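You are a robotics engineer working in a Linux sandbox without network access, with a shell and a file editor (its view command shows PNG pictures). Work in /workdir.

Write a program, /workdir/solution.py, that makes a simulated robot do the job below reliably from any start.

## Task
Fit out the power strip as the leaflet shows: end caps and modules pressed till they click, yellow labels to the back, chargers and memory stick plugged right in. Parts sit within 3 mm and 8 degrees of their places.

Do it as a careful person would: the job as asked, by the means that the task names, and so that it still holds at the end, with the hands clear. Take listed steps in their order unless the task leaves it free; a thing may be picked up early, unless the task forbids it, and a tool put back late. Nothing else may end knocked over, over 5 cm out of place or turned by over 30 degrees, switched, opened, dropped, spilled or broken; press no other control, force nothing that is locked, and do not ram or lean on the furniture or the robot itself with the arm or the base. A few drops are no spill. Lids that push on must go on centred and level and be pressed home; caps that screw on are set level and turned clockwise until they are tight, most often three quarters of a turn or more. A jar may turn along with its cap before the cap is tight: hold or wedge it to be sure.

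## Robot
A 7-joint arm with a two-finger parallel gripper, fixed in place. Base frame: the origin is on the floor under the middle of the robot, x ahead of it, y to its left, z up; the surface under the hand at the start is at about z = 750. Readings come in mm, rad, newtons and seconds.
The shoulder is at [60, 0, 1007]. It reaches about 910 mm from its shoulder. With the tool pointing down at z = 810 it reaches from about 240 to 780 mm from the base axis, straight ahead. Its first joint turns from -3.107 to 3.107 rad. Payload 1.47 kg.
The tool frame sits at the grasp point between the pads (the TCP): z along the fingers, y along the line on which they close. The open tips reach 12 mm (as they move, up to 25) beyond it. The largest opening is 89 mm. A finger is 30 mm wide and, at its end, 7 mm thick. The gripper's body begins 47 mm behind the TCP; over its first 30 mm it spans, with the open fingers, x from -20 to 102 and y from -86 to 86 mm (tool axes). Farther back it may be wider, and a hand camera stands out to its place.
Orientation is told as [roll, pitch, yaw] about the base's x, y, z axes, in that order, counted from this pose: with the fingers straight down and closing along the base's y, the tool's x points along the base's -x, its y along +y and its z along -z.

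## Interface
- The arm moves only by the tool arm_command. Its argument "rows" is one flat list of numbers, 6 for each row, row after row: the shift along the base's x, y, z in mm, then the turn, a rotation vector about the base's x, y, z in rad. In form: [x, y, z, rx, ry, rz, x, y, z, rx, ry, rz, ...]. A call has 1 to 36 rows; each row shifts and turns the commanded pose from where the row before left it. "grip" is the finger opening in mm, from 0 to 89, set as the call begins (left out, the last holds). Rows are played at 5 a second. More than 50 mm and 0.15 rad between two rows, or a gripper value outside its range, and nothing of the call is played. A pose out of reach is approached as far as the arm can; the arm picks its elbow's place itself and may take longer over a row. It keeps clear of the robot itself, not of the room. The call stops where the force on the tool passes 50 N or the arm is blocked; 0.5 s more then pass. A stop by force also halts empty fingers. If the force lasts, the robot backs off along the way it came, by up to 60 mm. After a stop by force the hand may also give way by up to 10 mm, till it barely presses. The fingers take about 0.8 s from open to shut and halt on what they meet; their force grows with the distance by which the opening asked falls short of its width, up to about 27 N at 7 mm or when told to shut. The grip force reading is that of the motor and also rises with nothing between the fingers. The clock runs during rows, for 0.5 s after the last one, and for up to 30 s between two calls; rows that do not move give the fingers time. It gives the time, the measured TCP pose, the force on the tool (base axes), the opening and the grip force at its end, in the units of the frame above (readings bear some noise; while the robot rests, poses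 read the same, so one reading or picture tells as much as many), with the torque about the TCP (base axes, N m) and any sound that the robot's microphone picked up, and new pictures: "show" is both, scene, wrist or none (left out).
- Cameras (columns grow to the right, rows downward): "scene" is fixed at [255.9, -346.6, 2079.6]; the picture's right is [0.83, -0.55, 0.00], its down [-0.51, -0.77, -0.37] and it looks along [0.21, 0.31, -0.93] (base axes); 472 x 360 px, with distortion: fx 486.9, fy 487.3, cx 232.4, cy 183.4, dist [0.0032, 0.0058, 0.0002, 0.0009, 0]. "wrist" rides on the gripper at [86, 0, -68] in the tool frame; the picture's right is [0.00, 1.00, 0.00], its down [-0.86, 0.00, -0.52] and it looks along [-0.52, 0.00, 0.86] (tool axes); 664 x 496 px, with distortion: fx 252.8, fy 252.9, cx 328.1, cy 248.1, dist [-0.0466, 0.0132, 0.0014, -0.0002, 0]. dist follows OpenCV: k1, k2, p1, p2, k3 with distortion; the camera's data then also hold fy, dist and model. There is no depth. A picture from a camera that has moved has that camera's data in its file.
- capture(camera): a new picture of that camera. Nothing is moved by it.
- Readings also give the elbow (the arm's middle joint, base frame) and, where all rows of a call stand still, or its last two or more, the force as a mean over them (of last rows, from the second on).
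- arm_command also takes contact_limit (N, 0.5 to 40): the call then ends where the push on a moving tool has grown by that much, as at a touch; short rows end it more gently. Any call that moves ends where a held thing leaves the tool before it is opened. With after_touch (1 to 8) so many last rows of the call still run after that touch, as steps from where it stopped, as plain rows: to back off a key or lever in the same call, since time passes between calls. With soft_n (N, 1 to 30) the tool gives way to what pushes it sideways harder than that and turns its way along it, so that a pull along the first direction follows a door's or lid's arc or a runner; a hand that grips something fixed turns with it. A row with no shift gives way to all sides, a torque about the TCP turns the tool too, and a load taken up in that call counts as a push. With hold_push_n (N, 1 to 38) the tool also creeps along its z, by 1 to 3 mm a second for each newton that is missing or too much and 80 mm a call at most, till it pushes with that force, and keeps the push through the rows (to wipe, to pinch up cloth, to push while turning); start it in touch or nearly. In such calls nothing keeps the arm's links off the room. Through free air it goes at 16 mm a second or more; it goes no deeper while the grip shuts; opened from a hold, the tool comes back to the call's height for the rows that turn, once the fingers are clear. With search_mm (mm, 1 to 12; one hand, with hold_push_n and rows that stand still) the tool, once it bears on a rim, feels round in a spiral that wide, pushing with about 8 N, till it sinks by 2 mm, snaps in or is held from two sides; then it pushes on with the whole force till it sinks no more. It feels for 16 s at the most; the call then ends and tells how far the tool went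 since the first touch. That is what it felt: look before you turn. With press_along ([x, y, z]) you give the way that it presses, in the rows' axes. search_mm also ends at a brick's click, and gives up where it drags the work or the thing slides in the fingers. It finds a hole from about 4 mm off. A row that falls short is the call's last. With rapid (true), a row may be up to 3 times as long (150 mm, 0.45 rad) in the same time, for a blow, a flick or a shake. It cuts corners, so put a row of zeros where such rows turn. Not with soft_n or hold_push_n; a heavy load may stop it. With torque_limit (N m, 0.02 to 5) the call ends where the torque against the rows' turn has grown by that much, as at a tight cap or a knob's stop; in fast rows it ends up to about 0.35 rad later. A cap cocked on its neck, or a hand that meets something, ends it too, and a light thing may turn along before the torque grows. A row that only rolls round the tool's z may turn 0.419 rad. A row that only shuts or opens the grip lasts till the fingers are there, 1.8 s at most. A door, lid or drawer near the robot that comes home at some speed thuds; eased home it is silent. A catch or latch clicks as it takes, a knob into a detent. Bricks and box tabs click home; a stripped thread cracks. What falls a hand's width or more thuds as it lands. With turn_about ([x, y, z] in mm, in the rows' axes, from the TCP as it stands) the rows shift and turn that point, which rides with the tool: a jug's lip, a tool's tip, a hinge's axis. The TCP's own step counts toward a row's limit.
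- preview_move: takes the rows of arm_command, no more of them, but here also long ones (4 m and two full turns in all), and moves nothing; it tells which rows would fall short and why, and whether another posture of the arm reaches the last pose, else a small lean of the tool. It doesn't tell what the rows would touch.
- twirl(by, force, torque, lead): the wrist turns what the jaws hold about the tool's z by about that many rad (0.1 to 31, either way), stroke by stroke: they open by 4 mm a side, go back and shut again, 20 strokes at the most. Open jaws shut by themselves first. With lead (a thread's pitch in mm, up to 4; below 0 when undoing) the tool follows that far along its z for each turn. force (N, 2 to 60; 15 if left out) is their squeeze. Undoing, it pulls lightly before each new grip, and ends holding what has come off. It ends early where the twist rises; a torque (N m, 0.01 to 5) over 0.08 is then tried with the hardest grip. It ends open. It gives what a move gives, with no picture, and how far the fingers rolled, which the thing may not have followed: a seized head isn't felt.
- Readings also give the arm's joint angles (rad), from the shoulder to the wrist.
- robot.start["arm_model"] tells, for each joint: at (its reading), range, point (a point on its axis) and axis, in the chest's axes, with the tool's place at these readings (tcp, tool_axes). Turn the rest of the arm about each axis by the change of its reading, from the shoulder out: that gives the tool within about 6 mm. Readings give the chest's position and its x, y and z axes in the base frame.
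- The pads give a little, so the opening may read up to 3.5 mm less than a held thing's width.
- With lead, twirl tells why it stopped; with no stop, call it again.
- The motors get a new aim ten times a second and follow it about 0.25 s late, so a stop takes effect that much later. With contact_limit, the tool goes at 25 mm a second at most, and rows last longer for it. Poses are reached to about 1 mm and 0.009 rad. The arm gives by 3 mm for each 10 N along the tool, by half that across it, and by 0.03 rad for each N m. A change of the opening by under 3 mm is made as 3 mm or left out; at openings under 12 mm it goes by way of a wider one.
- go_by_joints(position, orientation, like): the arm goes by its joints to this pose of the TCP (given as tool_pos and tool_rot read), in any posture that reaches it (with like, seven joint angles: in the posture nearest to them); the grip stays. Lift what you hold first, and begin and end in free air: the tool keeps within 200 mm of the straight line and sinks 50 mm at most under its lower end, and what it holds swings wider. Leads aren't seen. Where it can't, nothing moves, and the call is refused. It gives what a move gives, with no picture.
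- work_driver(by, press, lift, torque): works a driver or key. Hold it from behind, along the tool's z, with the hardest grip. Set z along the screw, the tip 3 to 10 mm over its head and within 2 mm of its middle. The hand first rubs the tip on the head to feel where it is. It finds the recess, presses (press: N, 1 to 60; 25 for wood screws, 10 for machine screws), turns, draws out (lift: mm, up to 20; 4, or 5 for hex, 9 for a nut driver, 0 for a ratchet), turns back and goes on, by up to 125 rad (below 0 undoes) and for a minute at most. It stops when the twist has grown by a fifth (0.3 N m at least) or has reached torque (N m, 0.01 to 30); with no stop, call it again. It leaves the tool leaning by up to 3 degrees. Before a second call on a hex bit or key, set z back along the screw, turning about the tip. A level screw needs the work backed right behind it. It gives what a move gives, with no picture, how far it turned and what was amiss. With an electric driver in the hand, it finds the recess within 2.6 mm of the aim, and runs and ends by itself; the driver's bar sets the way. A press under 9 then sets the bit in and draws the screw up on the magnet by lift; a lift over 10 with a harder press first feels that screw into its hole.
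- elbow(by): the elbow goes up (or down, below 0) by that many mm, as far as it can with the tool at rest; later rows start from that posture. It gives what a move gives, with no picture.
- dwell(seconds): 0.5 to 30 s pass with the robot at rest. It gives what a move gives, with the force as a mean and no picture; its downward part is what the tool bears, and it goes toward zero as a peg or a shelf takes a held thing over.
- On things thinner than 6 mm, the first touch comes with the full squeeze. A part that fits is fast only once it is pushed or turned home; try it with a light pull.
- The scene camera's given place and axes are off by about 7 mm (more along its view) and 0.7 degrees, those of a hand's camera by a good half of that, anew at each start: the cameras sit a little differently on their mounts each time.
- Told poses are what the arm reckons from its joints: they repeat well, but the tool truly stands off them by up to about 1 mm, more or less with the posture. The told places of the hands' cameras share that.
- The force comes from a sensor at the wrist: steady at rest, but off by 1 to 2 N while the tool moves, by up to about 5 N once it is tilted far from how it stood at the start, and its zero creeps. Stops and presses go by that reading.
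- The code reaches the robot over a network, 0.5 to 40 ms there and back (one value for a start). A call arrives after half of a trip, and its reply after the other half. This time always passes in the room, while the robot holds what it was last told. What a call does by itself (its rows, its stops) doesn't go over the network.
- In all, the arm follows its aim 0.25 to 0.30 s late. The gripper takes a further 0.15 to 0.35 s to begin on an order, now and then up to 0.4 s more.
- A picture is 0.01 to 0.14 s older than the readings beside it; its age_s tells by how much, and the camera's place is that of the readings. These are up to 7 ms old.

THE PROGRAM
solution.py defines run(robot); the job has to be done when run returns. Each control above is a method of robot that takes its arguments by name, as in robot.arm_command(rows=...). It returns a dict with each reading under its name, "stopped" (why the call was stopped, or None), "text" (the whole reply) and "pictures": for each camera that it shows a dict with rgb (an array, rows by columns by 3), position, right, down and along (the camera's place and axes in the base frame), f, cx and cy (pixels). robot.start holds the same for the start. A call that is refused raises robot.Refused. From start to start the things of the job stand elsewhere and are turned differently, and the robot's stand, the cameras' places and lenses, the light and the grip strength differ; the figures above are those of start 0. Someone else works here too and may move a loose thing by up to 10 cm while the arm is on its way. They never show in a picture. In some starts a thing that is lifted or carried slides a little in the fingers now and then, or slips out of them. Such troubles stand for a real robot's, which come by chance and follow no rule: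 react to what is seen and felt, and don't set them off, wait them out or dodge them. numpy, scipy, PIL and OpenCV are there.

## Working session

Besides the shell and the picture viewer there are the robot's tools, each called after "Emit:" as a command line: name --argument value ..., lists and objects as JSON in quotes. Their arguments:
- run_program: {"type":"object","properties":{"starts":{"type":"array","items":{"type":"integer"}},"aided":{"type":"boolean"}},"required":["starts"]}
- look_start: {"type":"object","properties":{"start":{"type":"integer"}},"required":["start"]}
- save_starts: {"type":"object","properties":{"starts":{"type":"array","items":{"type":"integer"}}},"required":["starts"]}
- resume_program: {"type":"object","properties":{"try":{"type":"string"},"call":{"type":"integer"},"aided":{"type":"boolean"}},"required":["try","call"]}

Start 0 reads:
time_s: 0.0
tool_pos: [473.3, 49.3, 1039.7]
tool_rot: [0.0, 0.0, 0.0]
wrist_force: [0.0, 0.0, 0.0]
moment: [0.0, 0.0, 0.0]
opening: 88.8
grip_force: 0.1
joint angles: [1.545, -0.648, -1.094, 2.021, -0.569, 1.473, -2.531]
elbow: [102.1, -159.2, 1255.0]
chest position: [-0.2, 0.1, 1006.9]
chest axes: [[1.0, -0.0002, 0.0], [0.0002, 1.0, 0.0], [0.0, 0.0, 1.0]]
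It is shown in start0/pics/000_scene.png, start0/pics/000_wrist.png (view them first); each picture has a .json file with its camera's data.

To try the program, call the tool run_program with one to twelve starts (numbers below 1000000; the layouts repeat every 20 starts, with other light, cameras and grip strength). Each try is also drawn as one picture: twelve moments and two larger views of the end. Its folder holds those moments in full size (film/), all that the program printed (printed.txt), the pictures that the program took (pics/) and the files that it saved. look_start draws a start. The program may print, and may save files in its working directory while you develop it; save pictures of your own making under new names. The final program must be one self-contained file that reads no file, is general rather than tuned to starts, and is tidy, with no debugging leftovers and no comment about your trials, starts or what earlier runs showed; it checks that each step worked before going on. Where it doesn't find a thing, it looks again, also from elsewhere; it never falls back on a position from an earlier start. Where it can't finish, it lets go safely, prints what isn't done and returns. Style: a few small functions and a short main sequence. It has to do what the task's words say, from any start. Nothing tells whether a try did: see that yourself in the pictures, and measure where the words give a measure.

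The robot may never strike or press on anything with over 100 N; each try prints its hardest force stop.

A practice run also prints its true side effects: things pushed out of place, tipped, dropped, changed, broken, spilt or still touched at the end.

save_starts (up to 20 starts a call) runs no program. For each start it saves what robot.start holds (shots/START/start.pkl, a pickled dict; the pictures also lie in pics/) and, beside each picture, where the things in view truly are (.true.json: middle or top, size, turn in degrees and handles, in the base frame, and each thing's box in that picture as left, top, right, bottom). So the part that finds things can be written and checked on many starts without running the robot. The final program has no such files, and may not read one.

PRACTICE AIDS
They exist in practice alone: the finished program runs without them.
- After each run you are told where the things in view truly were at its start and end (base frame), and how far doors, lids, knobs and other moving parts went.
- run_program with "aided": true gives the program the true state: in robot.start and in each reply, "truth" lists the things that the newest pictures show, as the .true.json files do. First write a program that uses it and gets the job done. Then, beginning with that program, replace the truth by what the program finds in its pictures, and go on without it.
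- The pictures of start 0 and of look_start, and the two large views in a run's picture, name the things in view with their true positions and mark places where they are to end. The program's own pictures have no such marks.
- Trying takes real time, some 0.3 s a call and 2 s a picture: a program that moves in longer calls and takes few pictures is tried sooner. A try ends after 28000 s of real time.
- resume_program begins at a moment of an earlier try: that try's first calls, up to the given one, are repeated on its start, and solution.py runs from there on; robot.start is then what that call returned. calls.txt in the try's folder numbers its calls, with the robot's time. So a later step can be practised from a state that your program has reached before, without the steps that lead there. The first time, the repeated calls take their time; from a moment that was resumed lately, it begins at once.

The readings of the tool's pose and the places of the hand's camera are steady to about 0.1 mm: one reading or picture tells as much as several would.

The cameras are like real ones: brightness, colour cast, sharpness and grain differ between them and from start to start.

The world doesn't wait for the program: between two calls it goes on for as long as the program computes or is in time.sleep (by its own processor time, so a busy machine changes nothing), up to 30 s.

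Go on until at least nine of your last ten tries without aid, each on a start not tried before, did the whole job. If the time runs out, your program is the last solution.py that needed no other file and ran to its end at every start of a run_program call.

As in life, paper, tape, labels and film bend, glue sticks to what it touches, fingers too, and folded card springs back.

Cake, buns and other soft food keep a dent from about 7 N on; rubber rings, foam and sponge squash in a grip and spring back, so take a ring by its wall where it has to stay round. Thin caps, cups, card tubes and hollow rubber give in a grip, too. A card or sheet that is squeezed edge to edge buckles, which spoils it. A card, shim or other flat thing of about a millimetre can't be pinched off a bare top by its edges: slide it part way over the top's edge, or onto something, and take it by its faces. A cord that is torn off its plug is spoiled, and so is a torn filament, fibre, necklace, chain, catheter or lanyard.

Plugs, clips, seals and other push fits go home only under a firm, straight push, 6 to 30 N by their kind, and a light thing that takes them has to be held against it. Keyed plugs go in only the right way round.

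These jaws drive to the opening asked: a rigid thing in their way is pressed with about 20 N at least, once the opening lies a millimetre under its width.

```bash
cd /workdir; ls -laR . | head -50; cat start0/pics/*.json
```

```text
.:
total 16
drwxr-xr-x  4 agent agent 4096 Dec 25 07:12 .
drwxr-xr-x 22 root  root  4096 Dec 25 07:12 ..
drwxr-xr-x  2 agent agent 4096 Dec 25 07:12 pics
drwxr-xr-x  3 agent agent 4096 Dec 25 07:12 start0

./pics:
total 8
drwxr-xr-x 2 agent agent 4096 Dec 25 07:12 .
drwxr-xr-x 4 agent agent 4096 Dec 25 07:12 ..

./start0:
total 12
drwxr-xr-x 3 agent agent 4096 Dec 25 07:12 .
drwxr-xr-x 4 agent agent 4096 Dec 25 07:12 ..
drwxr-xr-x 2 agent agent 4096 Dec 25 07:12 pics

./start0/pics:
total 720
drwxr-xr-x 2 agent agent   4096 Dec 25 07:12 .
drwxr-xr-x 3 agent agent   4096 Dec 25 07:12 ..
-rw-r--r-- 1 agent agent    273 Jan  1  1970 000_scene.json
-rw-r--r-- 1 agent agent 286783 Jan  1  1970 000_scene.png
-rw-r--r-- 1 agent agent    271 Jan  1  1970 000_wrist.json
-rw-r--r-- 1 agent agent 426492 Jan  1  1970 000_wrist.png
{"position": [255.9, -346.6, 2079.6], "right": [0.8327, -0.5537, 0.0], "down": [-0.5136, -0.7725, -0.3735], "along": [0.2068, 0.311, -0.9276], "f": 486.9, "cx": 232.4, "cy": 183.4, "fy": 487.3, "dist": [0.0032, 0.0058, 0.0002, 0.0009, 0], "model": "radial", "age_s": 0.064}{"position": [387.2, 49.5, 1107.2], "right": [0.0009, 1.0, -0.0008], "down": [0.8559, -0.0003, 0.517], "along": [0.517, -0.0011, -0.8559], "f": 252.8, "cx": 328.1, "cy": 248.1, "fy": 252.9, "dist": [-0.0466, 0.0132, 0.0014, -0.0002, 0], "model": "radial", "age_s": 0.035}
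```

View /workdir/start0/pics/000_scene.png

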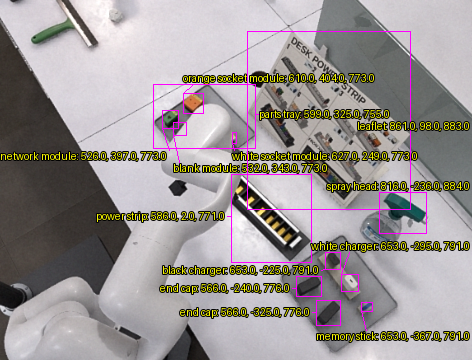

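View /workdir/start0/pics/000_wrist.png

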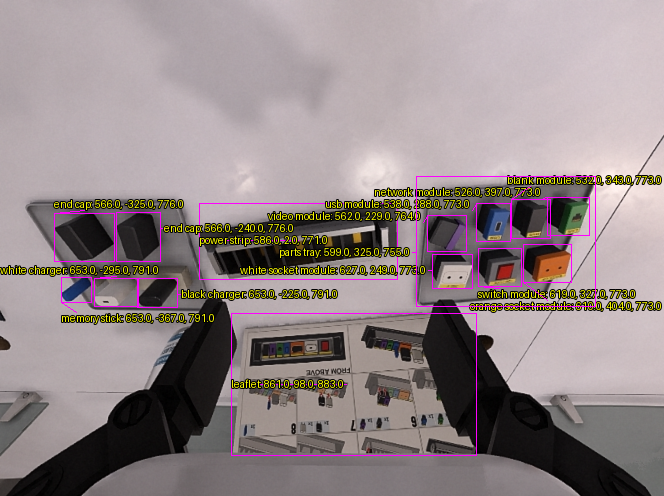

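Emit:
save_starts --starts '[0,1,2,3,4,5,6,7,8,9,10,11,12,13,14,15,16,17,18,19]'

```text
shots/0: start.pkl, pics/000_scene.true.json, pics/000_wrist.true.json
shots/1: start.pkl, pics/000_scene.true.json, pics/000_wrist.true.json
shots/2: start.pkl, pics/000_scene.true.json, pics/000_wrist.true.json
shots/3: start.pkl, pics/000_scene.true.json, pics/000_wrist.true.json
shots/4: start.pkl, pics/000_scene.true.json, pics/000_wrist.true.json
shots/5: start.pkl, pics/000_scene.true.json, pics/000_wrist.true.json
shots/6: start.pkl, pics/000_scene.true.json, pics/000_wrist.true.json
shots/7: start.pkl, pics/000_scene.true.json, pics/000_wrist.true.json
shots/8: start.pkl, pics/000_scene.true.json, pics/000_wrist.true.json
shots/9: start.pkl, pics/000_scene.true.json, pics/000_wrist.true.json
shots/10: start.pkl, pics/000_scene.true.json, pics/000_wrist.true.json
shots/11: start.pkl, pics/000_scene.true.json, pics/000_wrist.true.json
shots/12: start.pkl, pics/000_scene.true.json, pics/000_wrist.true.json
shots/13: start.pkl, pics/000_scene.true.json, pics/000_wrist.true.json
shots/14: start.pkl, pics/000_scene.true.json, pics/000_wrist.true.json
shots/15: start.pkl, pics/000_scene.true.json, pics/000_wrist.true.json
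shots/16: start.pkl, pics/000_scene.true.json, pics/000_wrist.true.json
shots/17: start.pkl, pics/000_scene.true.json, pics/000_wrist.true.json
shots/18: start.pkl, pics/000_scene.true.json, pics/000_wrist.true.json
shots/19: start.pkl, pics/000_scene.true.json, pics/000_wrist.true.json
```

Emit:
look_start --start 1

```text
time_s: 0.0
tool_pos: [458.4, -273.9, 1027.5]
tool_rot: [0.0, -0.002, 0.0]
wrist_force: [0.0, 0.0, 0.0]
moment: [0.0, 0.0, 0.0]
opening: 88.9
grip_force: 0.0
joint angles: [-0.562, 0.016, -0.042, 1.848, 0.002, 1.276, 2.538]
elbow: [107.1, -32.1, 1298.9]
chest position: [-0.0, 0.2, 1006.9]
chest axes: [[1.0, -0.0002, 0.0], [0.0002, 1.0, 0.0], [0.0, 0.0, 1.0]]
pictures: runs/002_start1/pics/000_scene.png, runs/002_start1/pics/000_wrist.png
```

```bash
cd /workdir; ls -R shots/0 runs; python3 -c "
import pickle,json
d=pickle.load(open('shots/0/start.pkl','rb'))
for k,v in d.items():
    if k!='pictures': print(k,v)
for k,v in d['pictures'].items():
    print(k,{a:(b if a!='rgb' else b.shape) for a,b in v.items()})
"; cat shots/0/pics/000_scene.true.json; echo; cat shots/0/pics/000_wrist.true.json; nproc; free -g; python3 -V; pip list 2>/dev/null
```

```text
runs:
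002_start1

runs/002_start1:
pics

runs/002_start1/pics:
000_scene.json
000_scene.png
000_wrist.json
000_wrist.png

shots/0:
pics
start.pkl

shots/0/pics:
000_scene.json
000_scene.png
000_scene.true.json
000_wrist.json
000_wrist.png
000_wrist.true.json
stopped None
text time_s: 0.0
tool_pos: [473.3, 49.3, 1039.7]
tool_rot: [0.0, 0.0, 0.0]
wrist_force: [0.0, 0.0, 0.0]
moment: [0.0, 0.0, 0.0]
opening: 88.8
grip_force: 0.1
joint angles: [1.545, -0.648, -1.094, 2.021, -0.569, 1.473, -2.531]
elbow: [102.1, -159.2, 1255.0]
chest position: [-0.2, 0.1, 1006.9]
chest axes: [[1.0, -0.0002, 0.0], [0.0002, 1.0, 0.0], [0.0, 0.0, 1.0]]
time_s 0.0
tool_pos [473.3, 49.3, 1039.7]
tool_rot [0.0, 0.0, 0.0]
wrist_force [0.0, 0.0, 0.0]
moment [0.0, 0.0, 0.0]
opening 88.8
grip_force 0.1
joint angles [1.545, -0.648, -1.094, 2.021, -0.569, 1.473, -2.531]
elbow [102.1, -159.2, 1255.0]
chest position [-0.2, 0.1, 1006.9]
chest axes [[1.0, -0.0002, 0.0], [0.0002, 1.0, 0.0], [0.0, 0.0, 1.0]]
arm_model {'at': [1.54462, -0.64734, -1.09502, 2.02057, -0.56933, 1.47306, -2.53143], 'range': [[-3.05433, 3.05433], [-2.02458, 2.05949], [-3.05433, 3.05433], [-0.05236, 3.15905], [-3.05433, 3.05433], [-1.65806, 3.10669], [-3.05433, 3.05433]], 'point': [[60.0, 0.0, 0.0], [60.0, 0.0, 0.0], [55.4, -176.6, 233.7], [102.5, -158.7, 248.2], [411.1, 6.0, 279.6], [411.1, 6.0, 279.6], [473.4, 49.5, 182.6]], 'axis': [[0.0, 0.0, 1.0], [-0.9997, 0.0262, 0.0], [-0.0158, -0.6029, 0.7977], [-0.4393, 0.7208, 0.5361], [0.8157, 0.5701, -0.0981], [-0.5729, 0.8196, -0.0004], [-0.0002, -0.0006, -1.0]], 'slides': [False, False, False, False, False, False, False], 'tcp': [473.3, 49.4, 32.8], 'tool_axes': [[-1.0, 0.0002, 0.0002], [0.0002, 1.0, -0.0006], [-0.0002, -0.0006, -1.0]]}
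scene {'position': array([ 255.9, -346.6, 2079.6]), 'right': array([ 0.8327, -0.5537,  0.    ]), 'down': array([-0.5136, -0.7725, -0.3735]), 'along': array([ 0.2068,  0.311 , -0.9276]), 'f': 486.9, 'cx': 232.4, 'cy': 183.4, 'fy': 487.3, 'dist': array([0.0032, 0.0058, 0.0002, 0.0009, 0.    ]), 'model': 'radial', 'age_s': 0.064, 'rgb': (360, 472, 3)}
wrist {'position': array([ 387.2,   49.5, 1107.2]), 'right': array([ 9.e-04,  1.e+00, -8.e-04]), 'down': array([ 8.559e-01, -3.000e-04,  5.170e-01]), 'along': array([ 0.517 , -0.0011, -0.8559]), 'f': 252.8, 'cx': 328.1, 'cy': 248.1, 'fy': 252.9, 'dist': array([-0.0466,  0.0132,  0.0014, -0.0002,  0.    ]), 'model': 'radial', 'age_s': 0.035, 'rgb': (496, 664, 3)}
{"time_s": 0.0, "things": [{"name": "power strip", "centre": [586.0, 2.0, 771.0], "size": [310.0, 85.0, 42.0], "yaw": -81.0, "tilt": 0, "foot_top_z": [750.0, 792.0], "box": [231, 174, 311, 262]}, {"name": "end cap", "centre": [566.0, -240.0, 776.0], "size": [26.0, 58.0, 45.0], "yaw": -97.0, "tilt": 0, "foot_top_z": [754.0, 799.0], "box": [296, 276, 321, 296]}, {"name": "end cap", "centre": [566.0, -325.0, 776.0], "size": [26.0, 58.0, 45.0], "yaw": -80.0, "tilt": 0, "foot_top_z": [754.0, 799.0], "box": [316, 300, 340, 325]}, {"name": "switch module", "centre": [619.0, 327.0, 773.0], "size": [45.0, 45.0, 39.0], "yaw": -80.0, "tilt": 0, "foot_top_z": [754.0, 793.0]}, {"name": "white socket module", "centre": [627.0, 249.0, 773.0], "size": [45.0, 45.0, 39.0], "yaw": -90.0, "tilt": 0, "foot_top_z": [754.0, 793.0], "box": [232, 132, 236, 143]}, {"name": "orange socket module", "centre": [610.0, 404.0, 773.0], "size": [45.0, 45.0, 39.0], "yaw": -75.0, "tilt": 0, "foot_top_z": [754.0, 793.0], "box": [183, 93, 203, 113]}, {"name": "usb module", "centre": [538.0, 288.0, 773.0],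 "size": [22.0, 45.0, 39.0], "yaw": -87.0, "tilt": 0, "foot_top_z": [754.0, 793.0]}, {"name": "network module", "centre": [526.0, 397.0, 773.0], "size": [22.0, 45.0, 39.0], "yaw": -79.0, "tilt": 0, "foot_top_z": [754.0, 793.0], "box": [162, 110, 178, 128]}, {"name": "video module", "centre": [562.0, 229.0, 764.0], "size": [22.0, 45.0, 39.0], "yaw": -104.0, "tilt": 85, "foot_top_z": [752.0, 777.0]}, {"name": "blank module", "centre": [532.0, 343.0, 773.0], "size": [22.0, 45.0, 39.0], "yaw": -82.0, "tilt": 0, "foot_top_z": [754.0, 793.0], "box": [173, 122, 186, 135]}, {"name": "white charger", "centre": [653.0, -295.0, 791.0], "size": [36.0, 20.0, 69.0], "yaw": -90.0, "tilt": 0, "foot_top_z": [757.0, 826.0], "box": [341, 274, 358, 291]}, {"name": "black charger", "centre": [653.0, -225.0, 791.0], "size": [36.0, 20.0, 69.0], "yaw": -90.0, "tilt": 0, "foot_top_z": [757.0, 826.0], "box": [325, 252, 340, 269]}, {"name": "memory stick", "centre": [653.0, -367.0, 791.0], "size": [9.0, 18.0, 55.0], "yaw": -90.0, "tilt": 0, "foot_top_z": [764.0, 819.0], "box": [361, 302, 372, 311]}, {"name": "parts tray", "centre": [599.0, 325.0, 755.0], "size": [240.0, 220.0, 11.0], "yaw": -84.0, "tilt": 0, "foot_top_z": [750.0, 761.0], "box": [153, 84, 255, 148]}, {"name": "leaflet", "centre": [861.0, 98.0, 883.0], "size": [420.0, 193.0, 265.0], "yaw": -83.0, "tilt": 0, "foot_top_z": [750.0, 1015.0], "box": [247, 31, 410, 209]}, {"name": "spray head", "centre": [816.0, -236.0, 884.0], "size": [94.0, 34.0, 244.0], "yaw": -71.0, "tilt": 0, "foot_top_z": [762.0, 1006.0], "box": [379, 192, 426, 233]}]}
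{"time_s": 0.0, "things": [{"name": "power strip", "centre": [586.0, 2.0, 771.0], "size": [310.0, 85.0, 42.0], "yaw": -81.0, "tilt": 0, "foot_top_z": [750.0, 792.0], "box": [199, 203, 397, 279]}, {"name": "end cap", "centre": [566.0, -240.0, 776.0], "size": [26.0, 58.0, 45.0], "yaw": -97.0, "tilt": 0, "foot_top_z": [754.0, 799.0], "box": [116, 212, 160, 261]}, {"name": "end cap", "centre": [566.0, -325.0, 776.0], "size": [26.0, 58.0, 45.0], "yaw": -80.0, "tilt": 0, "foot_top_z": [754.0, 799.0], "box": [54, 213, 114, 261]}, {"name": "switch module", "centre": [619.0, 327.0, 773.0], "size": [45.0, 45.0, 39.0], "yaw": -80.0, "tilt": 0, "foot_top_z": [754.0, 793.0], "box": [478, 248, 521, 286]}, {"name": "white socket module", "centre": [627.0, 249.0, 773.0], "size": [45.0, 45.0, 39.0], "yaw": -90.0, "tilt": 0, "foot_top_z": [754.0, 793.0], "box": [432, 254, 472, 288]}, {"name": "orange socket module", "centre": [610.0, 404.0, 773.0], "size": [45.0, 45.0, 39.0], "yaw": -75.0, "tilt": 0, "foot_top_z": [754.0, 793.0], "box": [523, 244, 571, 282]}, {"name": "usb module", "centre": [538.0, 288.0, 773.0], "size": [22.0, 45.0, 39.0], "yaw": -87.0, "tilt": 0, "foot_top_z": [754.0, 793.0], "box": [476, 203, 510, 241]}, {"name": "network module", "centre": [526.0, 397.0, 773.0], "size": [22.0, 45.0, 39.0], "yaw": -79.0, "tilt": 0, "foot_top_z": [754.0, 793.0], "box": [547, 197, 589, 235]}, {"name": "video module", "centre": [562.0, 229.0, 764.0], "size": [22.0, 45.0, 39.0], "yaw": -104.0, "tilt": 85, "foot_top_z": [752.0, 777.0], "box": [427, 215, 466, 251]}, {"name": "blank module", "centre": [532.0, 343.0, 773.0], "size": [22.0, 45.0, 39.0], "yaw": -82.0, "tilt": 0, "foot_top_z": [754.0, 793.0], "box": [511, 199, 550, 238]}, {"name": "white charger", "centre": [653.0, -295.0, 791.0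], "size": [36.0, 20.0, 69.0], "yaw": -90.0, "tilt": 0, "foot_top_z": [757.0, 826.0], "box": [94, 278, 138, 306]}, {"name": "black charger", "centre": [653.0, -225.0, 791.0], "size": [36.0, 20.0, 69.0], "yaw": -90.0, "tilt": 0, "foot_top_z": [757.0, 826.0], "box": [137, 278, 177, 307]}, {"name": "memory stick", "centre": [653.0, -367.0, 791.0], "size": [9.0, 18.0, 55.0], "yaw": -90.0, "tilt": 0, "foot_top_z": [764.0, 819.0], "box": [61, 277, 91, 302]}, {"name": "parts tray", "centre": [599.0, 325.0, 755.0], "size": [240.0, 220.0, 11.0], "yaw": -84.0, "tilt": 0, "foot_top_z": [750.0, 761.0], "box": [416, 176, 595, 306]}, {"name": "leaflet", "centre": [861.0, 98.0, 883.0], "size": [420.0, 193.0, 265.0], "yaw": -83.0, "tilt": 0, "foot_top_z": [750.0, 1015.0], "box": [231, 313, 476, 455]}, {"name": "spray head", "centre": [816.0, -236.0, 884.0], "size": [94.0, 34.0, 244.0], "yaw": -71.0, "tilt": 0, "foot_top_z": [762.0, 1006.0]}]}2
               total        used        free      shared  buff/cache   available
Mem:               3           0           3           0           0           3
Swap:              0           0           0
Python 3.13.15
```

View /workdir/runs/002_start1/pics/000_scene.png

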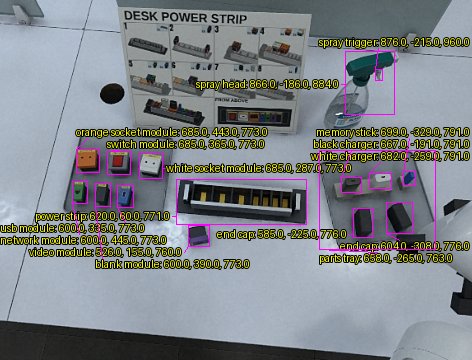

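View /workdir/runs/002_start1/pics/000_wrist.png

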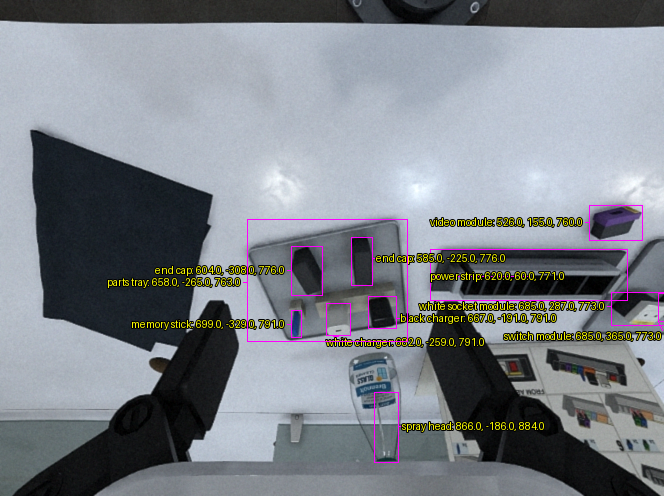

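```bash
cd /workdir; cat > lst.py <<'E'
import json,pickle
for s in range(20):
    d=pickle.load(open(f'shots/{s}/start.pkl','rb'))
    print('== start',s,d['tool_pos'],d['tool_rot'],d['joint angles'], 'scene',d['pictures']['scene']['position'], d['pictures']['scene']['rgb'].shape, d['pictures']['wrist']['rgb'].shape, d['pictures']['wrist']['f'])
    seen={}
    for c in ('scene','wrist'):
        for t in json.load(open(f'shots/{s}/pics/000_{c}.true.json'))['things']:
            seen[(t['name'],tuple(t['centre']))]=t
    for t in seen.values():
        print('   ',t['name'],t['centre'],t['size'],t['yaw'],t['tilt'],t['foot_top_z'], {k:v for k,v in t.items() if k not in ('name','centre','size','yaw','tilt','foot_top_z','box')} or '')
E
python3 lst.py
```

```text
== start 0 [473.3, 49.3, 1039.7] [0.0, 0.0, 0.0] [1.545, -0.648, -1.094, 2.021, -0.569, 1.473, -2.531] scene [ 255.9 -346.6 2079.6] (360, 472, 3) (496, 664, 3) 252.8
    power strip [586.0, 2.0, 771.0] [310.0, 85.0, 42.0] -81.0 0 [750.0, 792.0] 
    end cap [566.0, -240.0, 776.0] [26.0, 58.0, 45.0] -97.0 0 [754.0, 799.0] 
    end cap [566.0, -325.0, 776.0] [26.0, 58.0, 45.0] -80.0 0 [754.0, 799.0] 
    switch module [619.0, 327.0, 773.0] [45.0, 45.0, 39.0] -80.0 0 [754.0, 793.0] 
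    white socket module [627.0, 249.0, 773.0] [45.0, 45.0, 39.0] -90.0 0 [754.0, 793.0] 
    orange socket module [610.0, 404.0, 773.0] [45.0, 45.0, 39.0] -75.0 0 [754.0, 793.0] 
    usb module [538.0, 288.0, 773.0] [22.0, 45.0, 39.0] -87.0 0 [754.0, 793.0] 
    network module [526.0, 397.0, 773.0] [22.0, 45.0, 39.0] -79.0 0 [754.0, 793.0] 
    video module [562.0, 229.0, 764.0] [22.0, 45.0, 39.0] -104.0 85 [752.0, 777.0] 
    blank module [532.0, 343.0, 773.0] [22.0, 45.0, 39.0] -82.0 0 [754.0, 793.0] 
    white charger [653.0, -295.0, 791.0] [36.0, 20.0, 69.0] -90.0 0 [757.0, 826.0] 
    black charger [653.0, -225.0, 791.0] [36.0, 20.0, 69.0] -90.0 0 [757.0, 826.0] 
    memory stick [653.0, -367.0, 791.0] [9.0, 18.0, 55.0] -90.0 0 [764.0, 819.0] 
    parts tray [599.0, 325.0, 755.0] [240.0, 220.0, 11.0] -84.0 0 [750.0, 761.0] 
    leaflet [861.0, 98.0, 883.0] [420.0, 193.0, 265.0] -83.0 0 [750.0, 1015.0] 
    spray head [816.0, -236.0, 884.0] [94.0, 34.0, 244.0] -71.0 0 [762.0, 1006.0] 
== start 1 [458.4, -273.9, 1027.5] [0.0, -0.002, 0.0] [-0.562, 0.016, -0.042, 1.848, 0.002, 1.276, 2.538] scene [ 257.2   53.2 1758.4] (360, 472, 3) (496, 664, 3) 252.8
    power strip [620.0, 60.0, 771.0] [310.0, 85.0, 42.0] -90.0 0 [750.0, 792.0] 
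    end cap [585.0, -225.0, 776.0] [26.0, 58.0, 45.0] -84.0 0 [754.0, 799.0] 
    end cap [604.0, -308.0, 776.0] [26.0, 58.0, 45.0] -67.0 0 [754.0, 799.0] 
    switch module [685.0, 365.0, 773.0] [45.0, 45.0, 39.0] -86.0 0 [754.0, 793.0] 
    white socket module [685.0, 287.0, 773.0] [45.0, 45.0, 39.0] -96.0 0 [754.0, 793.0] 
    orange socket module [685.0, 443.0, 773.0] [45.0, 45.0, 39.0] -81.0 0 [754.0, 793.0] 
    usb module [600.0, 335.0, 773.0] [22.0, 45.0, 39.0] -93.0 0 [754.0, 793.0] 
    network module [600.0, 445.0, 773.0] [22.0, 45.0, 39.0] -85.0 0 [754.0, 793.0] 
    video module [526.0, 155.0, 760.0] [22.0, 45.0, 39.0] 17.0 85 [748.0, 773.0] 
    blank module [600.0, 390.0, 773.0] [22.0, 45.0, 39.0] -88.0 0 [754.0, 793.0] 
    white charger [682.0, -259.0, 791.0] [36.0, 20.0, 69.0] -77.0 0 [757.0, 826.0] 
    black charger [667.0, -191.0, 791.0] [36.0, 20.0, 69.0] -77.0 0 [757.0, 826.0] 
    memory stick [699.0, -329.0, 791.0] [9.0, 18.0, 55.0] -77.0 0 [764.0, 819.0] 
    parts tray [658.0, -265.0, 763.0] [240.0, 220.0, 26.0] -77.0 0 [750.0, 776.0] 
    spray head [866.0, -186.0, 884.0] [94.0, 34.0, 244.0] -71.0 0 [762.0, 1006.0] Traceback (most recent call last):
  File "/workdir/lst.py", line 10, in <module>
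    print('   ',t['name'],t['centre'],t['size'],t['yaw'],t['tilt'],t['foot_top_z'], {k:v for k,v in t.items() if k not in ('name','centre','size','yaw','tilt','foot_top_z','box')} or '')
                                      ~^^^^^^^^
KeyError: 'size'
```

```bash
cd /workdir; mkdir -p v; python3 -c "
from PIL import Image
for k in range(2):
    W=Image.new('RGB',(472*4,360*3))
    for i in range(10):
        im=Image.open(f'shots/{k*10+i}/pics/000_scene.png'); W.paste(im,(472*(i%4),360*(i//4)))
    W.save(f'v/sc{k}.png')
for k in range(4):
    W=Image.new('RGB',(664*3,496*2))
    for i in range(5):
        im=Image.open(f'shots/{k*5+i}/pics/000_wrist.png'); W.paste(im,(664*(i%3),496*(i//3)))
    W.save(f'v/wr{k}.png')
"
```

```text
(no output)
```

```bash
cd /workdir; cat > lst.py <<'E'
import json,pickle
for s in range(20):
    d=pickle.load(open(f'shots/{s}/start.pkl','rb'))
    print('== start',s,d['tool_pos'],d['tool_rot'],d['joint angles'], 'scene',d['pictures']['scene']['position'], d['pictures']['wrist']['f'])
    seen={}
    for c in ('scene','wrist'):
        for t in json.load(open(f'shots/{s}/pics/000_{c}.true.json'))['things']:
            seen[(t['name'],str(t.get('centre')))]=t
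    print('   '+'; '.join(f"{t['name'].replace(' module','').replace(' socket','S')} {[int(x) for x in t.get('centre',[])]} {t.get('yaw')}"+(f" TILT{t['tilt']}" if t.get('tilt') else '') for t in seen.values()))
E
python3 lst.py
```

```text
== start 0 [473.3, 49.3, 1039.7] [0.0, 0.0, 0.0] [1.545, -0.648, -1.094, 2.021, -0.569, 1.473, -2.531] scene [ 255.9 -346.6 2079.6] 252.8
   power strip [586, 2, 771] -81.0; end cap [566, -240, 776] -97.0; end cap [566, -325, 776] -80.0; switch [619, 327, 773] -80.0; whiteS [627, 249, 773] -90.0; orangeS [610, 404, 773] -75.0; usb [538, 288, 773] -87.0; network [526, 397, 773] -79.0; video [562, 229, 764] -104.0 TILT85; blank [532, 343, 773] -82.0; white charger [653, -295, 791] -90.0; black charger [653, -225, 791] -90.0; memory stick [653, -367, 791] -90.0; parts tray [599, 325, 755] -84.0; leaflet [861, 98, 883] -83.0; spray head [816, -236, 884] -71.0
== start 1 [458.4, -273.9, 1027.5] [0.0, -0.002, 0.0] [-0.562, 0.016, -0.042, 1.848, 0.002, 1.276, 2.538] scene [ 257.2   53.2 1758.4] 252.8
   power strip [620, 60, 771] -90.0; end cap [585, -225, 776] -84.0; end cap [604, -308, 776] -67.0; switch [685, 365, 773] -86.0; whiteS [685, 287, 773] -96.0; orangeS [685, 443, 773] -81.0; usb [600, 335, 773] -93.0; network [600, 445, 773] -85.0; video [526, 155, 760] 17.0 TILT85; blank [600, 390, 773] -88.0; white charger [682, -259, 791] -77.0; black charger [667, -191, 791] -77.0; memory stick [699, -329, 791] -77.0; parts tray [658, -265, 763] -77.0; spray head [866, -186, 884] -71.0; spray trigger [876, -215, 960] None
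== start 2 [220.4, 329.1, 1046.0] [0.0, -0.002, 0.0] [1.124, -0.384, -0.005, 2.192, -0.003, 1.332, -2.023] scene [ 135.4   48.7 1777.2] 252.8
   power strip [520, 60, 771] -90.0; end cap [483, -222, 776] -109.0; end cap [465, -305, 776] -92.0; switch [557, 379, 773] -91.0; whiteS [550, 301, 773] -101.0; orangeS [563, 457, 773] -86.0; usb [469, 356, 773] -98.0; network [478, 466, 773] -90.0; video [476, 297, 764] 82.0 TILT85; blank [474, 411, 773] -93.0; white charger [556, -295, 791] -102.0; black charger [572, -227, 791] -102.0; memory stick [541, -365, 791] -102.0; parts tray [537, 381, 755] -95.0
== start 3 [447.8, -116.7, 1031.7] [0.0, 0.0, 0.0] [-0.754, -0.276, 0.41, 2.114, 0.113, 1.281, 2.751] scene [ 277.2  281.3 1768.5] 252.8
   power strip [520, 60, 771] -90.0; end cap [518, -198, 776] -101.0; end cap [511, -282, 776] -84.0; switch [585, 365, 773] -86.0; whiteS [585, 287, 773] -96.0; orangeS [585, 443, 773] -81.0; usb [500, 335, 773] -93.0; network [500, 445, 773] -85.0; video [404, 168, 760] -101.0 TILT85; blank [500, 390, 773] -88.0; white charger [600, -259, 791] -94.0; black charger [605, -189, 791] -94.0; memory stick [595, -331, 791] -94.0; spray head [766, -186, 884] -71.0; parts tray [575, -257, 763] -94.0; spray trigger [776, -215, 960] None
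== start 4 [424.3, 300.2, 1034.2] [0.0, 0.0, 0.002] [0.679, -0.023, 0.01, 1.874, 0.0, 1.292, -2.454] scene [ 190.5 -133.1 1777.6] 252.8
   power strip [545, -51, 771] -74.0; end cap [497, -318, 776] -106.0; end cap [483, -402, 776] -89.0; switch [585, 265, 773] -86.0; whiteS [585, 187, 773] -96.0; orangeS [585, 343, 773] -81.0; usb [500, 235, 773] -93.0; network [500, 345, 773] -85.0; video [425, 159, 760] 27.0 TILT85; blank [500, 290, 773] -88.0; white charger [574, -386, 791] -99.0; black charger [585, -317, 791] -99.0; memory stick [562, -458, 791] -99.0; parts tray [565, 265, 755] -90.0
== start 5 [324.9, 277.9, 1004.6] [0.0, 0.0, 0.0] [0.789, -0.311, 0.019, 2.25, 0.005, 1.203, -2.337] scene [ 215.9  183.4 2113.7] 252.8
   power strip [570, 110, 771] -90.0; end cap [513, -149, 776] -91.0; end cap [523, -233, 776] -74.0; switch [635, 415, 773] -86.0; whiteS [635, 337, 773] -96.0; orangeS [635, 493, 773] -81.0; usb [550, 385, 773] -93.0; network [550, 495, 773] -85.0; video [440, 218, 760] -75.0 TILT85; blank [550, 440, 773] -88.0; white charger [606, -194, 791] -84.0; black charger [598, -124, 791] -84.0; memory stick [614, -265, 791] -84.0; parts tray [615, 415, 755] -90.0
== start 6 [432.8, -177.9, 1002.2] [-0.002, -0.002, 0.0] [-0.747, -0.22, 0.278, 2.162, 0.063, 1.19, 2.642] scene [ 292.7  401.2 1750.7] 252.8
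   power strip [520, 110, 771] -90.0; end cap [520, -131, 776] -99.0; end cap [517, -216, 776] -82.0; switch [585, 415, 773] -86.0; whiteS [585, 337, 773] -96.0; orangeS [585, 493, 773] -81.0; usb [500, 385, 773] -93.0; network [500, 495, 773] -85.0; video [422, 226, 760] 83.0 TILT85; blank [500, 440, 773] -88.0; white charger [605, -190, 791] -92.0; black charger [608, -120, 791] -92.0; memory stick [602, -262, 791] -92.0; parts tray [580, -189, 763] -92.0; spray head [766, -136, 884] -71.0; spray bottle [764, -131, 850] -71.0
== start 7 [380.0, 94.6, 1088.2] [0.0, 0.0, -0.002] [1.183, -0.649, -0.621, 2.135, -0.36, 1.56, -2.471] scene [ 315.5  491.1 1658.6] 252.8
   power strip [520, 10, 771] -90.0; end cap [484, -272, 776] -104.0; end cap [473, -356, 776] -87.0; switch [585, 315, 773] -86.0; whiteS [585, 237, 773] -96.0; orangeS [585, 393, 773] -81.0; usb [500, 285, 773] -93.0; network [500, 395, 773] -85.0; video [382, 255, 760] 150.0 TILT85; blank [500, 340, 773] -88.0; white charger [563, -337, 791] -97.0; black charger [572, -268, 791] -97.0; memory stick [554, -409, 791] -97.0; parts tray [565, 315, 755] -90.0
== start 8 [440.5, -141.0, 1016.9] [0.002, 0.0, -0.002] [-0.785, -0.262, 0.386, 2.147, 0.105, 1.241, 2.697] scene [  64.9  749.8 1845.6] 252.8
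   power strip [584, 39, 771] 47.0; end cap [524, -211, 776] -97.0; end cap [524, -296, 776] -80.0; switch [635, 365, 773] -86.0; whiteS [635, 287, 773] -96.0; orangeS [635, 443, 773] -81.0; usb [550, 335, 773] -93.0; network [550, 445, 773] -85.0; video [446, 255, 760] 161.0 TILT85; blank [550, 390, 773] -88.0; white charger [611, -266, 791] -90.0; black charger [611, -196, 791] -90.0; memory stick [611, -338, 791] -90.0; parts tray [586, -266, 763] -90.0; spray head [816, -186, 884] -71.0; spray trigger [826, -215, 960] None
== start 9 [418.2, 332.3, 1013.6] [0.0, 0.0, 0.0] [0.717, 0.037, 0.031, 1.864, -0.002, 1.241, -2.393] scene [ 110.8 -488.5 1618.2] 252.8
   power strip [540, -30, 771] -99.0; end cap [509, -299, 776] -109.0; end cap [491, -383, 776] -92.0; switch [561, 311, 773] -75.0; whiteS [575, 235, 773] -85.0; orangeS [547, 388, 773] -70.0; usb [483, 266, 773] -82.0; network [463, 375, 773] -74.0; video [414, 178, 760] 0.0 TILT85; blank [473, 321, 773] -77.0; white charger [583, -371, 791] -102.0; black charger [597, -302, 791] -102.0; memory stick [568, -441, 791] -102.0; parts tray [541, 308, 755] -79.0
== start 10 [444.1, -53.0, 1030.1] [0.0, 0.0, 0.0] [1.318, -0.859, -1.026, 2.115, -0.705, 1.567, -2.642] scene [ 384.2  307.1 1795.5] 252.8
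   power strip [570, 110, 771] -90.0; end cap [543, -143, 776] -113.0; end cap [519, -225, 776] -96.0; switch [635, 415, 773] -86.0; whiteS [635, 337, 773] -96.0; orangeS [635, 493, 773] -81.0; usb [550, 385, 773] -93.0; network [550, 495, 773] -85.0; video [450, 176, 760] -62.0 TILT85; blank [550, 440, 773] -88.0; white charger [611, -220, 791] -106.0; black charger [631, -153, 791] -106.0; memory stick [592, -289, 791] -106.0; parts tray [587, -213, 763] -106.0; spray head [816, -136, 884] -71.0; spray trigger [826, -165, 960] None
== start 11 [441.2, -300.9, 1006.9] [0.0, 0.0, 0.0] [-0.707, 0.03, 0.04, 1.89, -0.002, 1.22, 2.475] scene [ 241.1  504.  1631.4] 252.8
   power strip [547, 0, 771] 101.0; end cap [511, -244, 776] -101.0; end cap [505, -329, 776] -84.0; switch [585, 315, 773] -86.0; whiteS [585, 237, 773] -96.0; orangeS [585, 393, 773] -81.0; usb [500, 285, 773] -93.0; network [500, 395, 773] -85.0; video [421, 242, 760] -174.0 TILT85; blank [500, 340, 773] -88.0; white charger [594, -306, 791] -94.0; black charger [599, -236, 791] -94.0; memory stick [589, -377, 791] -94.0; parts tray [569, -304, 763] -94.0; spray head [766, -236, 884] -71.0; spray trigger [776, -265, 960] None
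== start 12 [462.9, 8.2, 1010.6] [0.0, -0.002, -0.002] [1.115, -0.457, -0.93, 2.161, -0.379, 1.286, -2.794] scene [  16.8   12.1 2080.6] 252.8
   power strip [546, 53, 771] -109.0; end cap [502, -218, 776] -94.0; end cap [506, -303, 776] -77.0; switch [576, 352, 773] -85.0; whiteS [577, 274, 773] -95.0; orangeS [575, 430, 773] -80.0; usb [491, 321, 773] -92.0; network [490, 431, 773] -84.0; video [493, 284, 764] 89.0 TILT85; blank [490, 376, 773] -87.0; white charger [592, -268, 791] -87.0; black charger [588, -198, 791] -87.0; memory stick [596, -340, 791] -87.0; spray head [766, -186, 884] -71.0; parts tray [567, -269, 763] -87.0; spray trigger [776, -215, 960] None
== start 13 [317.4, 321.8, 1011.0] [0.0, 0.0, -0.002] [0.881, -0.218, 0.012, 2.145, 0.003, 1.215, -2.246] scene [ 286.2  -51.5 1774.4] 252.8
   power strip [570, 10, 771] -90.0; end cap [508, -278, 776] -85.0; end cap [526, -361, 776] -68.0; switch [635, 315, 773] -86.0; whiteS [635, 237, 773] -96.0; orangeS [635, 393, 773] -81.0; usb [550, 285, 773] -93.0; network [550, 395, 773] -85.0; video [550, 232, 773] -98.0; blank [550, 340, 773] -88.0; white charger [605, -313, 791] -78.0; black charger [589, -245, 791] -78.0; memory stick [620, -383, 791] -78.0; parts tray [615, 315, 755] -90.0
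== start 14 [439.8, -142.9, 1022.1] [0.0, 0.002, 0.003] [-0.785, -0.262, 0.382, 2.135, 0.101, 1.255, 2.691] scene [ 335.4  348.  1744.2] 252.8
   power strip [570, 60, 771] -90.0; end cap [507, -211, 776] -91.0; end cap [515, -296, 776] -74.0; switch [635, 365, 773] -86.0; whiteS [635, 287, 773] -96.0; orangeS [635, 443, 773] -81.0; usb [550, 335, 773] -93.0; network [550, 445, 773] -85.0; video [431, 311, 760] 160.0 TILT85; blank [550, 390, 773] -88.0; white charger [599, -257, 791] -84.0; black charger [592, -187, 791] -84.0; memory stick [606, -329, 791] -84.0; parts tray [574, -260, 763] -84.0; spray head [816, -186, 884] -71.0; spray trigger [826, -215, 960] None
== start 15 [382.6, -53.8, 1097.5] [0.002, -0.001, 0.0] [-1.744, -1.119, 0.782, 2.059, 0.749, 1.937, 2.128] scene [ 124.3  857.  1762.1] 252.8
   power strip [533, 16, 771] -112.0; end cap [497, -284, 776] -84.0; end cap [516, -367, 776] -67.0; switch [585, 315, 773] -86.0; whiteS [585, 237, 773] -96.0; orangeS [585, 393, 773] -81.0; usb [500, 285, 773] -93.0; network [500, 395, 773] -85.0; video [404, 260, 760] 44.0 TILT85; blank [500, 340, 773] -88.0; white charger [594, -318, 791] -77.0; black charger [579, -250, 791] -77.0; memory stick [610, -388, 791] -77.0; spray head [766, -236, 884] -71.0
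== start 16 [459.5, -271.7, 1028.8] [0.0, -0.002, -0.002] [-0.559, 0.014, -0.038, 1.847, 0.002, 1.281, 2.545] scene [ 237.4 -109.5 2128.8] 252.8
   power strip [620, -40, 771] -90.0; end cap [599, -330, 776] -104.0; end cap [588, -414, 776] -87.0; switch [685, 265, 773] -86.0; whiteS [685, 187, 773] -96.0; orangeS [685, 343, 773] -81.0; usb [600, 235, 773] -93.0; network [600, 345, 773] -85.0; video [535, 78, 760] 5.0 TILT85; blank [600, 290, 773] -88.0; white charger [678, -396, 791] -97.0; black charger [687, -326, 791] -97.0; memory stick [669, -467, 791] -97.0; parts tray [653, -393, 763] -97.0; spray head [866, -286, 884] -71.0; spray trigger [876, -315, 960] None
== start 17 [207.5, 322.5, 1037.1] [0.0, 0.0, 0.0] [1.124, -0.422, 0.014, 2.25, 0.007, 1.314, -2.005] scene [ 134.3  391.8 2083.7] 252.8
   power strip [520, 60, 771] -90.0; end cap [479, -230, 776] -86.0; end cap [495, -313, 776] -69.0; switch [585, 365, 773] -86.0; whiteS [585, 287, 773] -96.0; orangeS [585, 443, 773] -81.0; usb [500, 335, 773] -93.0; network [500, 445, 773] -85.0; video [389, 301, 760] 154.0 TILT85; blank [500, 390, 773] -88.0; white charger [575, -267, 791] -79.0; black charger [561, -198, 791] -79.0; memory stick [588, -338, 791] -79.0
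== start 18 [365.4, 141.6, 1086.9] [0.0, 0.0, 0.0] [1.199, -0.59, -0.548, 2.14, -0.295, 1.524, -2.398] scene [  66.5 -369.1 1626.9] 252.8
   power strip [520, 60, 771] -90.0; end cap [463, -228, 776] -101.0; end cap [458, -313, 776] -84.0; switch [578, 385, 773] -85.0; whiteS [580, 307, 773] -95.0; orangeS [576, 463, 773] -80.0; usb [494, 353, 773] -92.0; network [491, 463, 773] -84.0; video [495, 300, 773] -97.0; blank [492, 408, 773] -87.0; white charger [546, -288, 791] -94.0; black charger [551, -218, 791] -94.0; memory stick [542, -360, 791] -94.0
== start 19 [423.0, 326.3, 1018.5] [0.0, 0.0, 0.0] [0.691, 0.033, 0.042, 1.854, -0.002, 1.255, -2.409] scene [ 264.3  -81.2 1793.9] 252.8
   power strip [520, 60, 771] -90.0; end cap [513, -228, 776] -108.0; end cap [497, -312, 776] -91.0; switch [585, 365, 773] -86.0; whiteS [585, 287, 773] -96.0; orangeS [585, 443, 773] -81.0; usb [500, 335, 773] -93.0; network [500, 445, 773] -85.0; video [428, 305, 760] -52.0 TILT85; blank [500, 390, 773] -88.0; white charger [588, -298, 791] -101.0; black charger [601, -229, 791] -101.0; memory stick [575, -369, 791] -101.0; parts tray [565, 365, 755] -90.0
```

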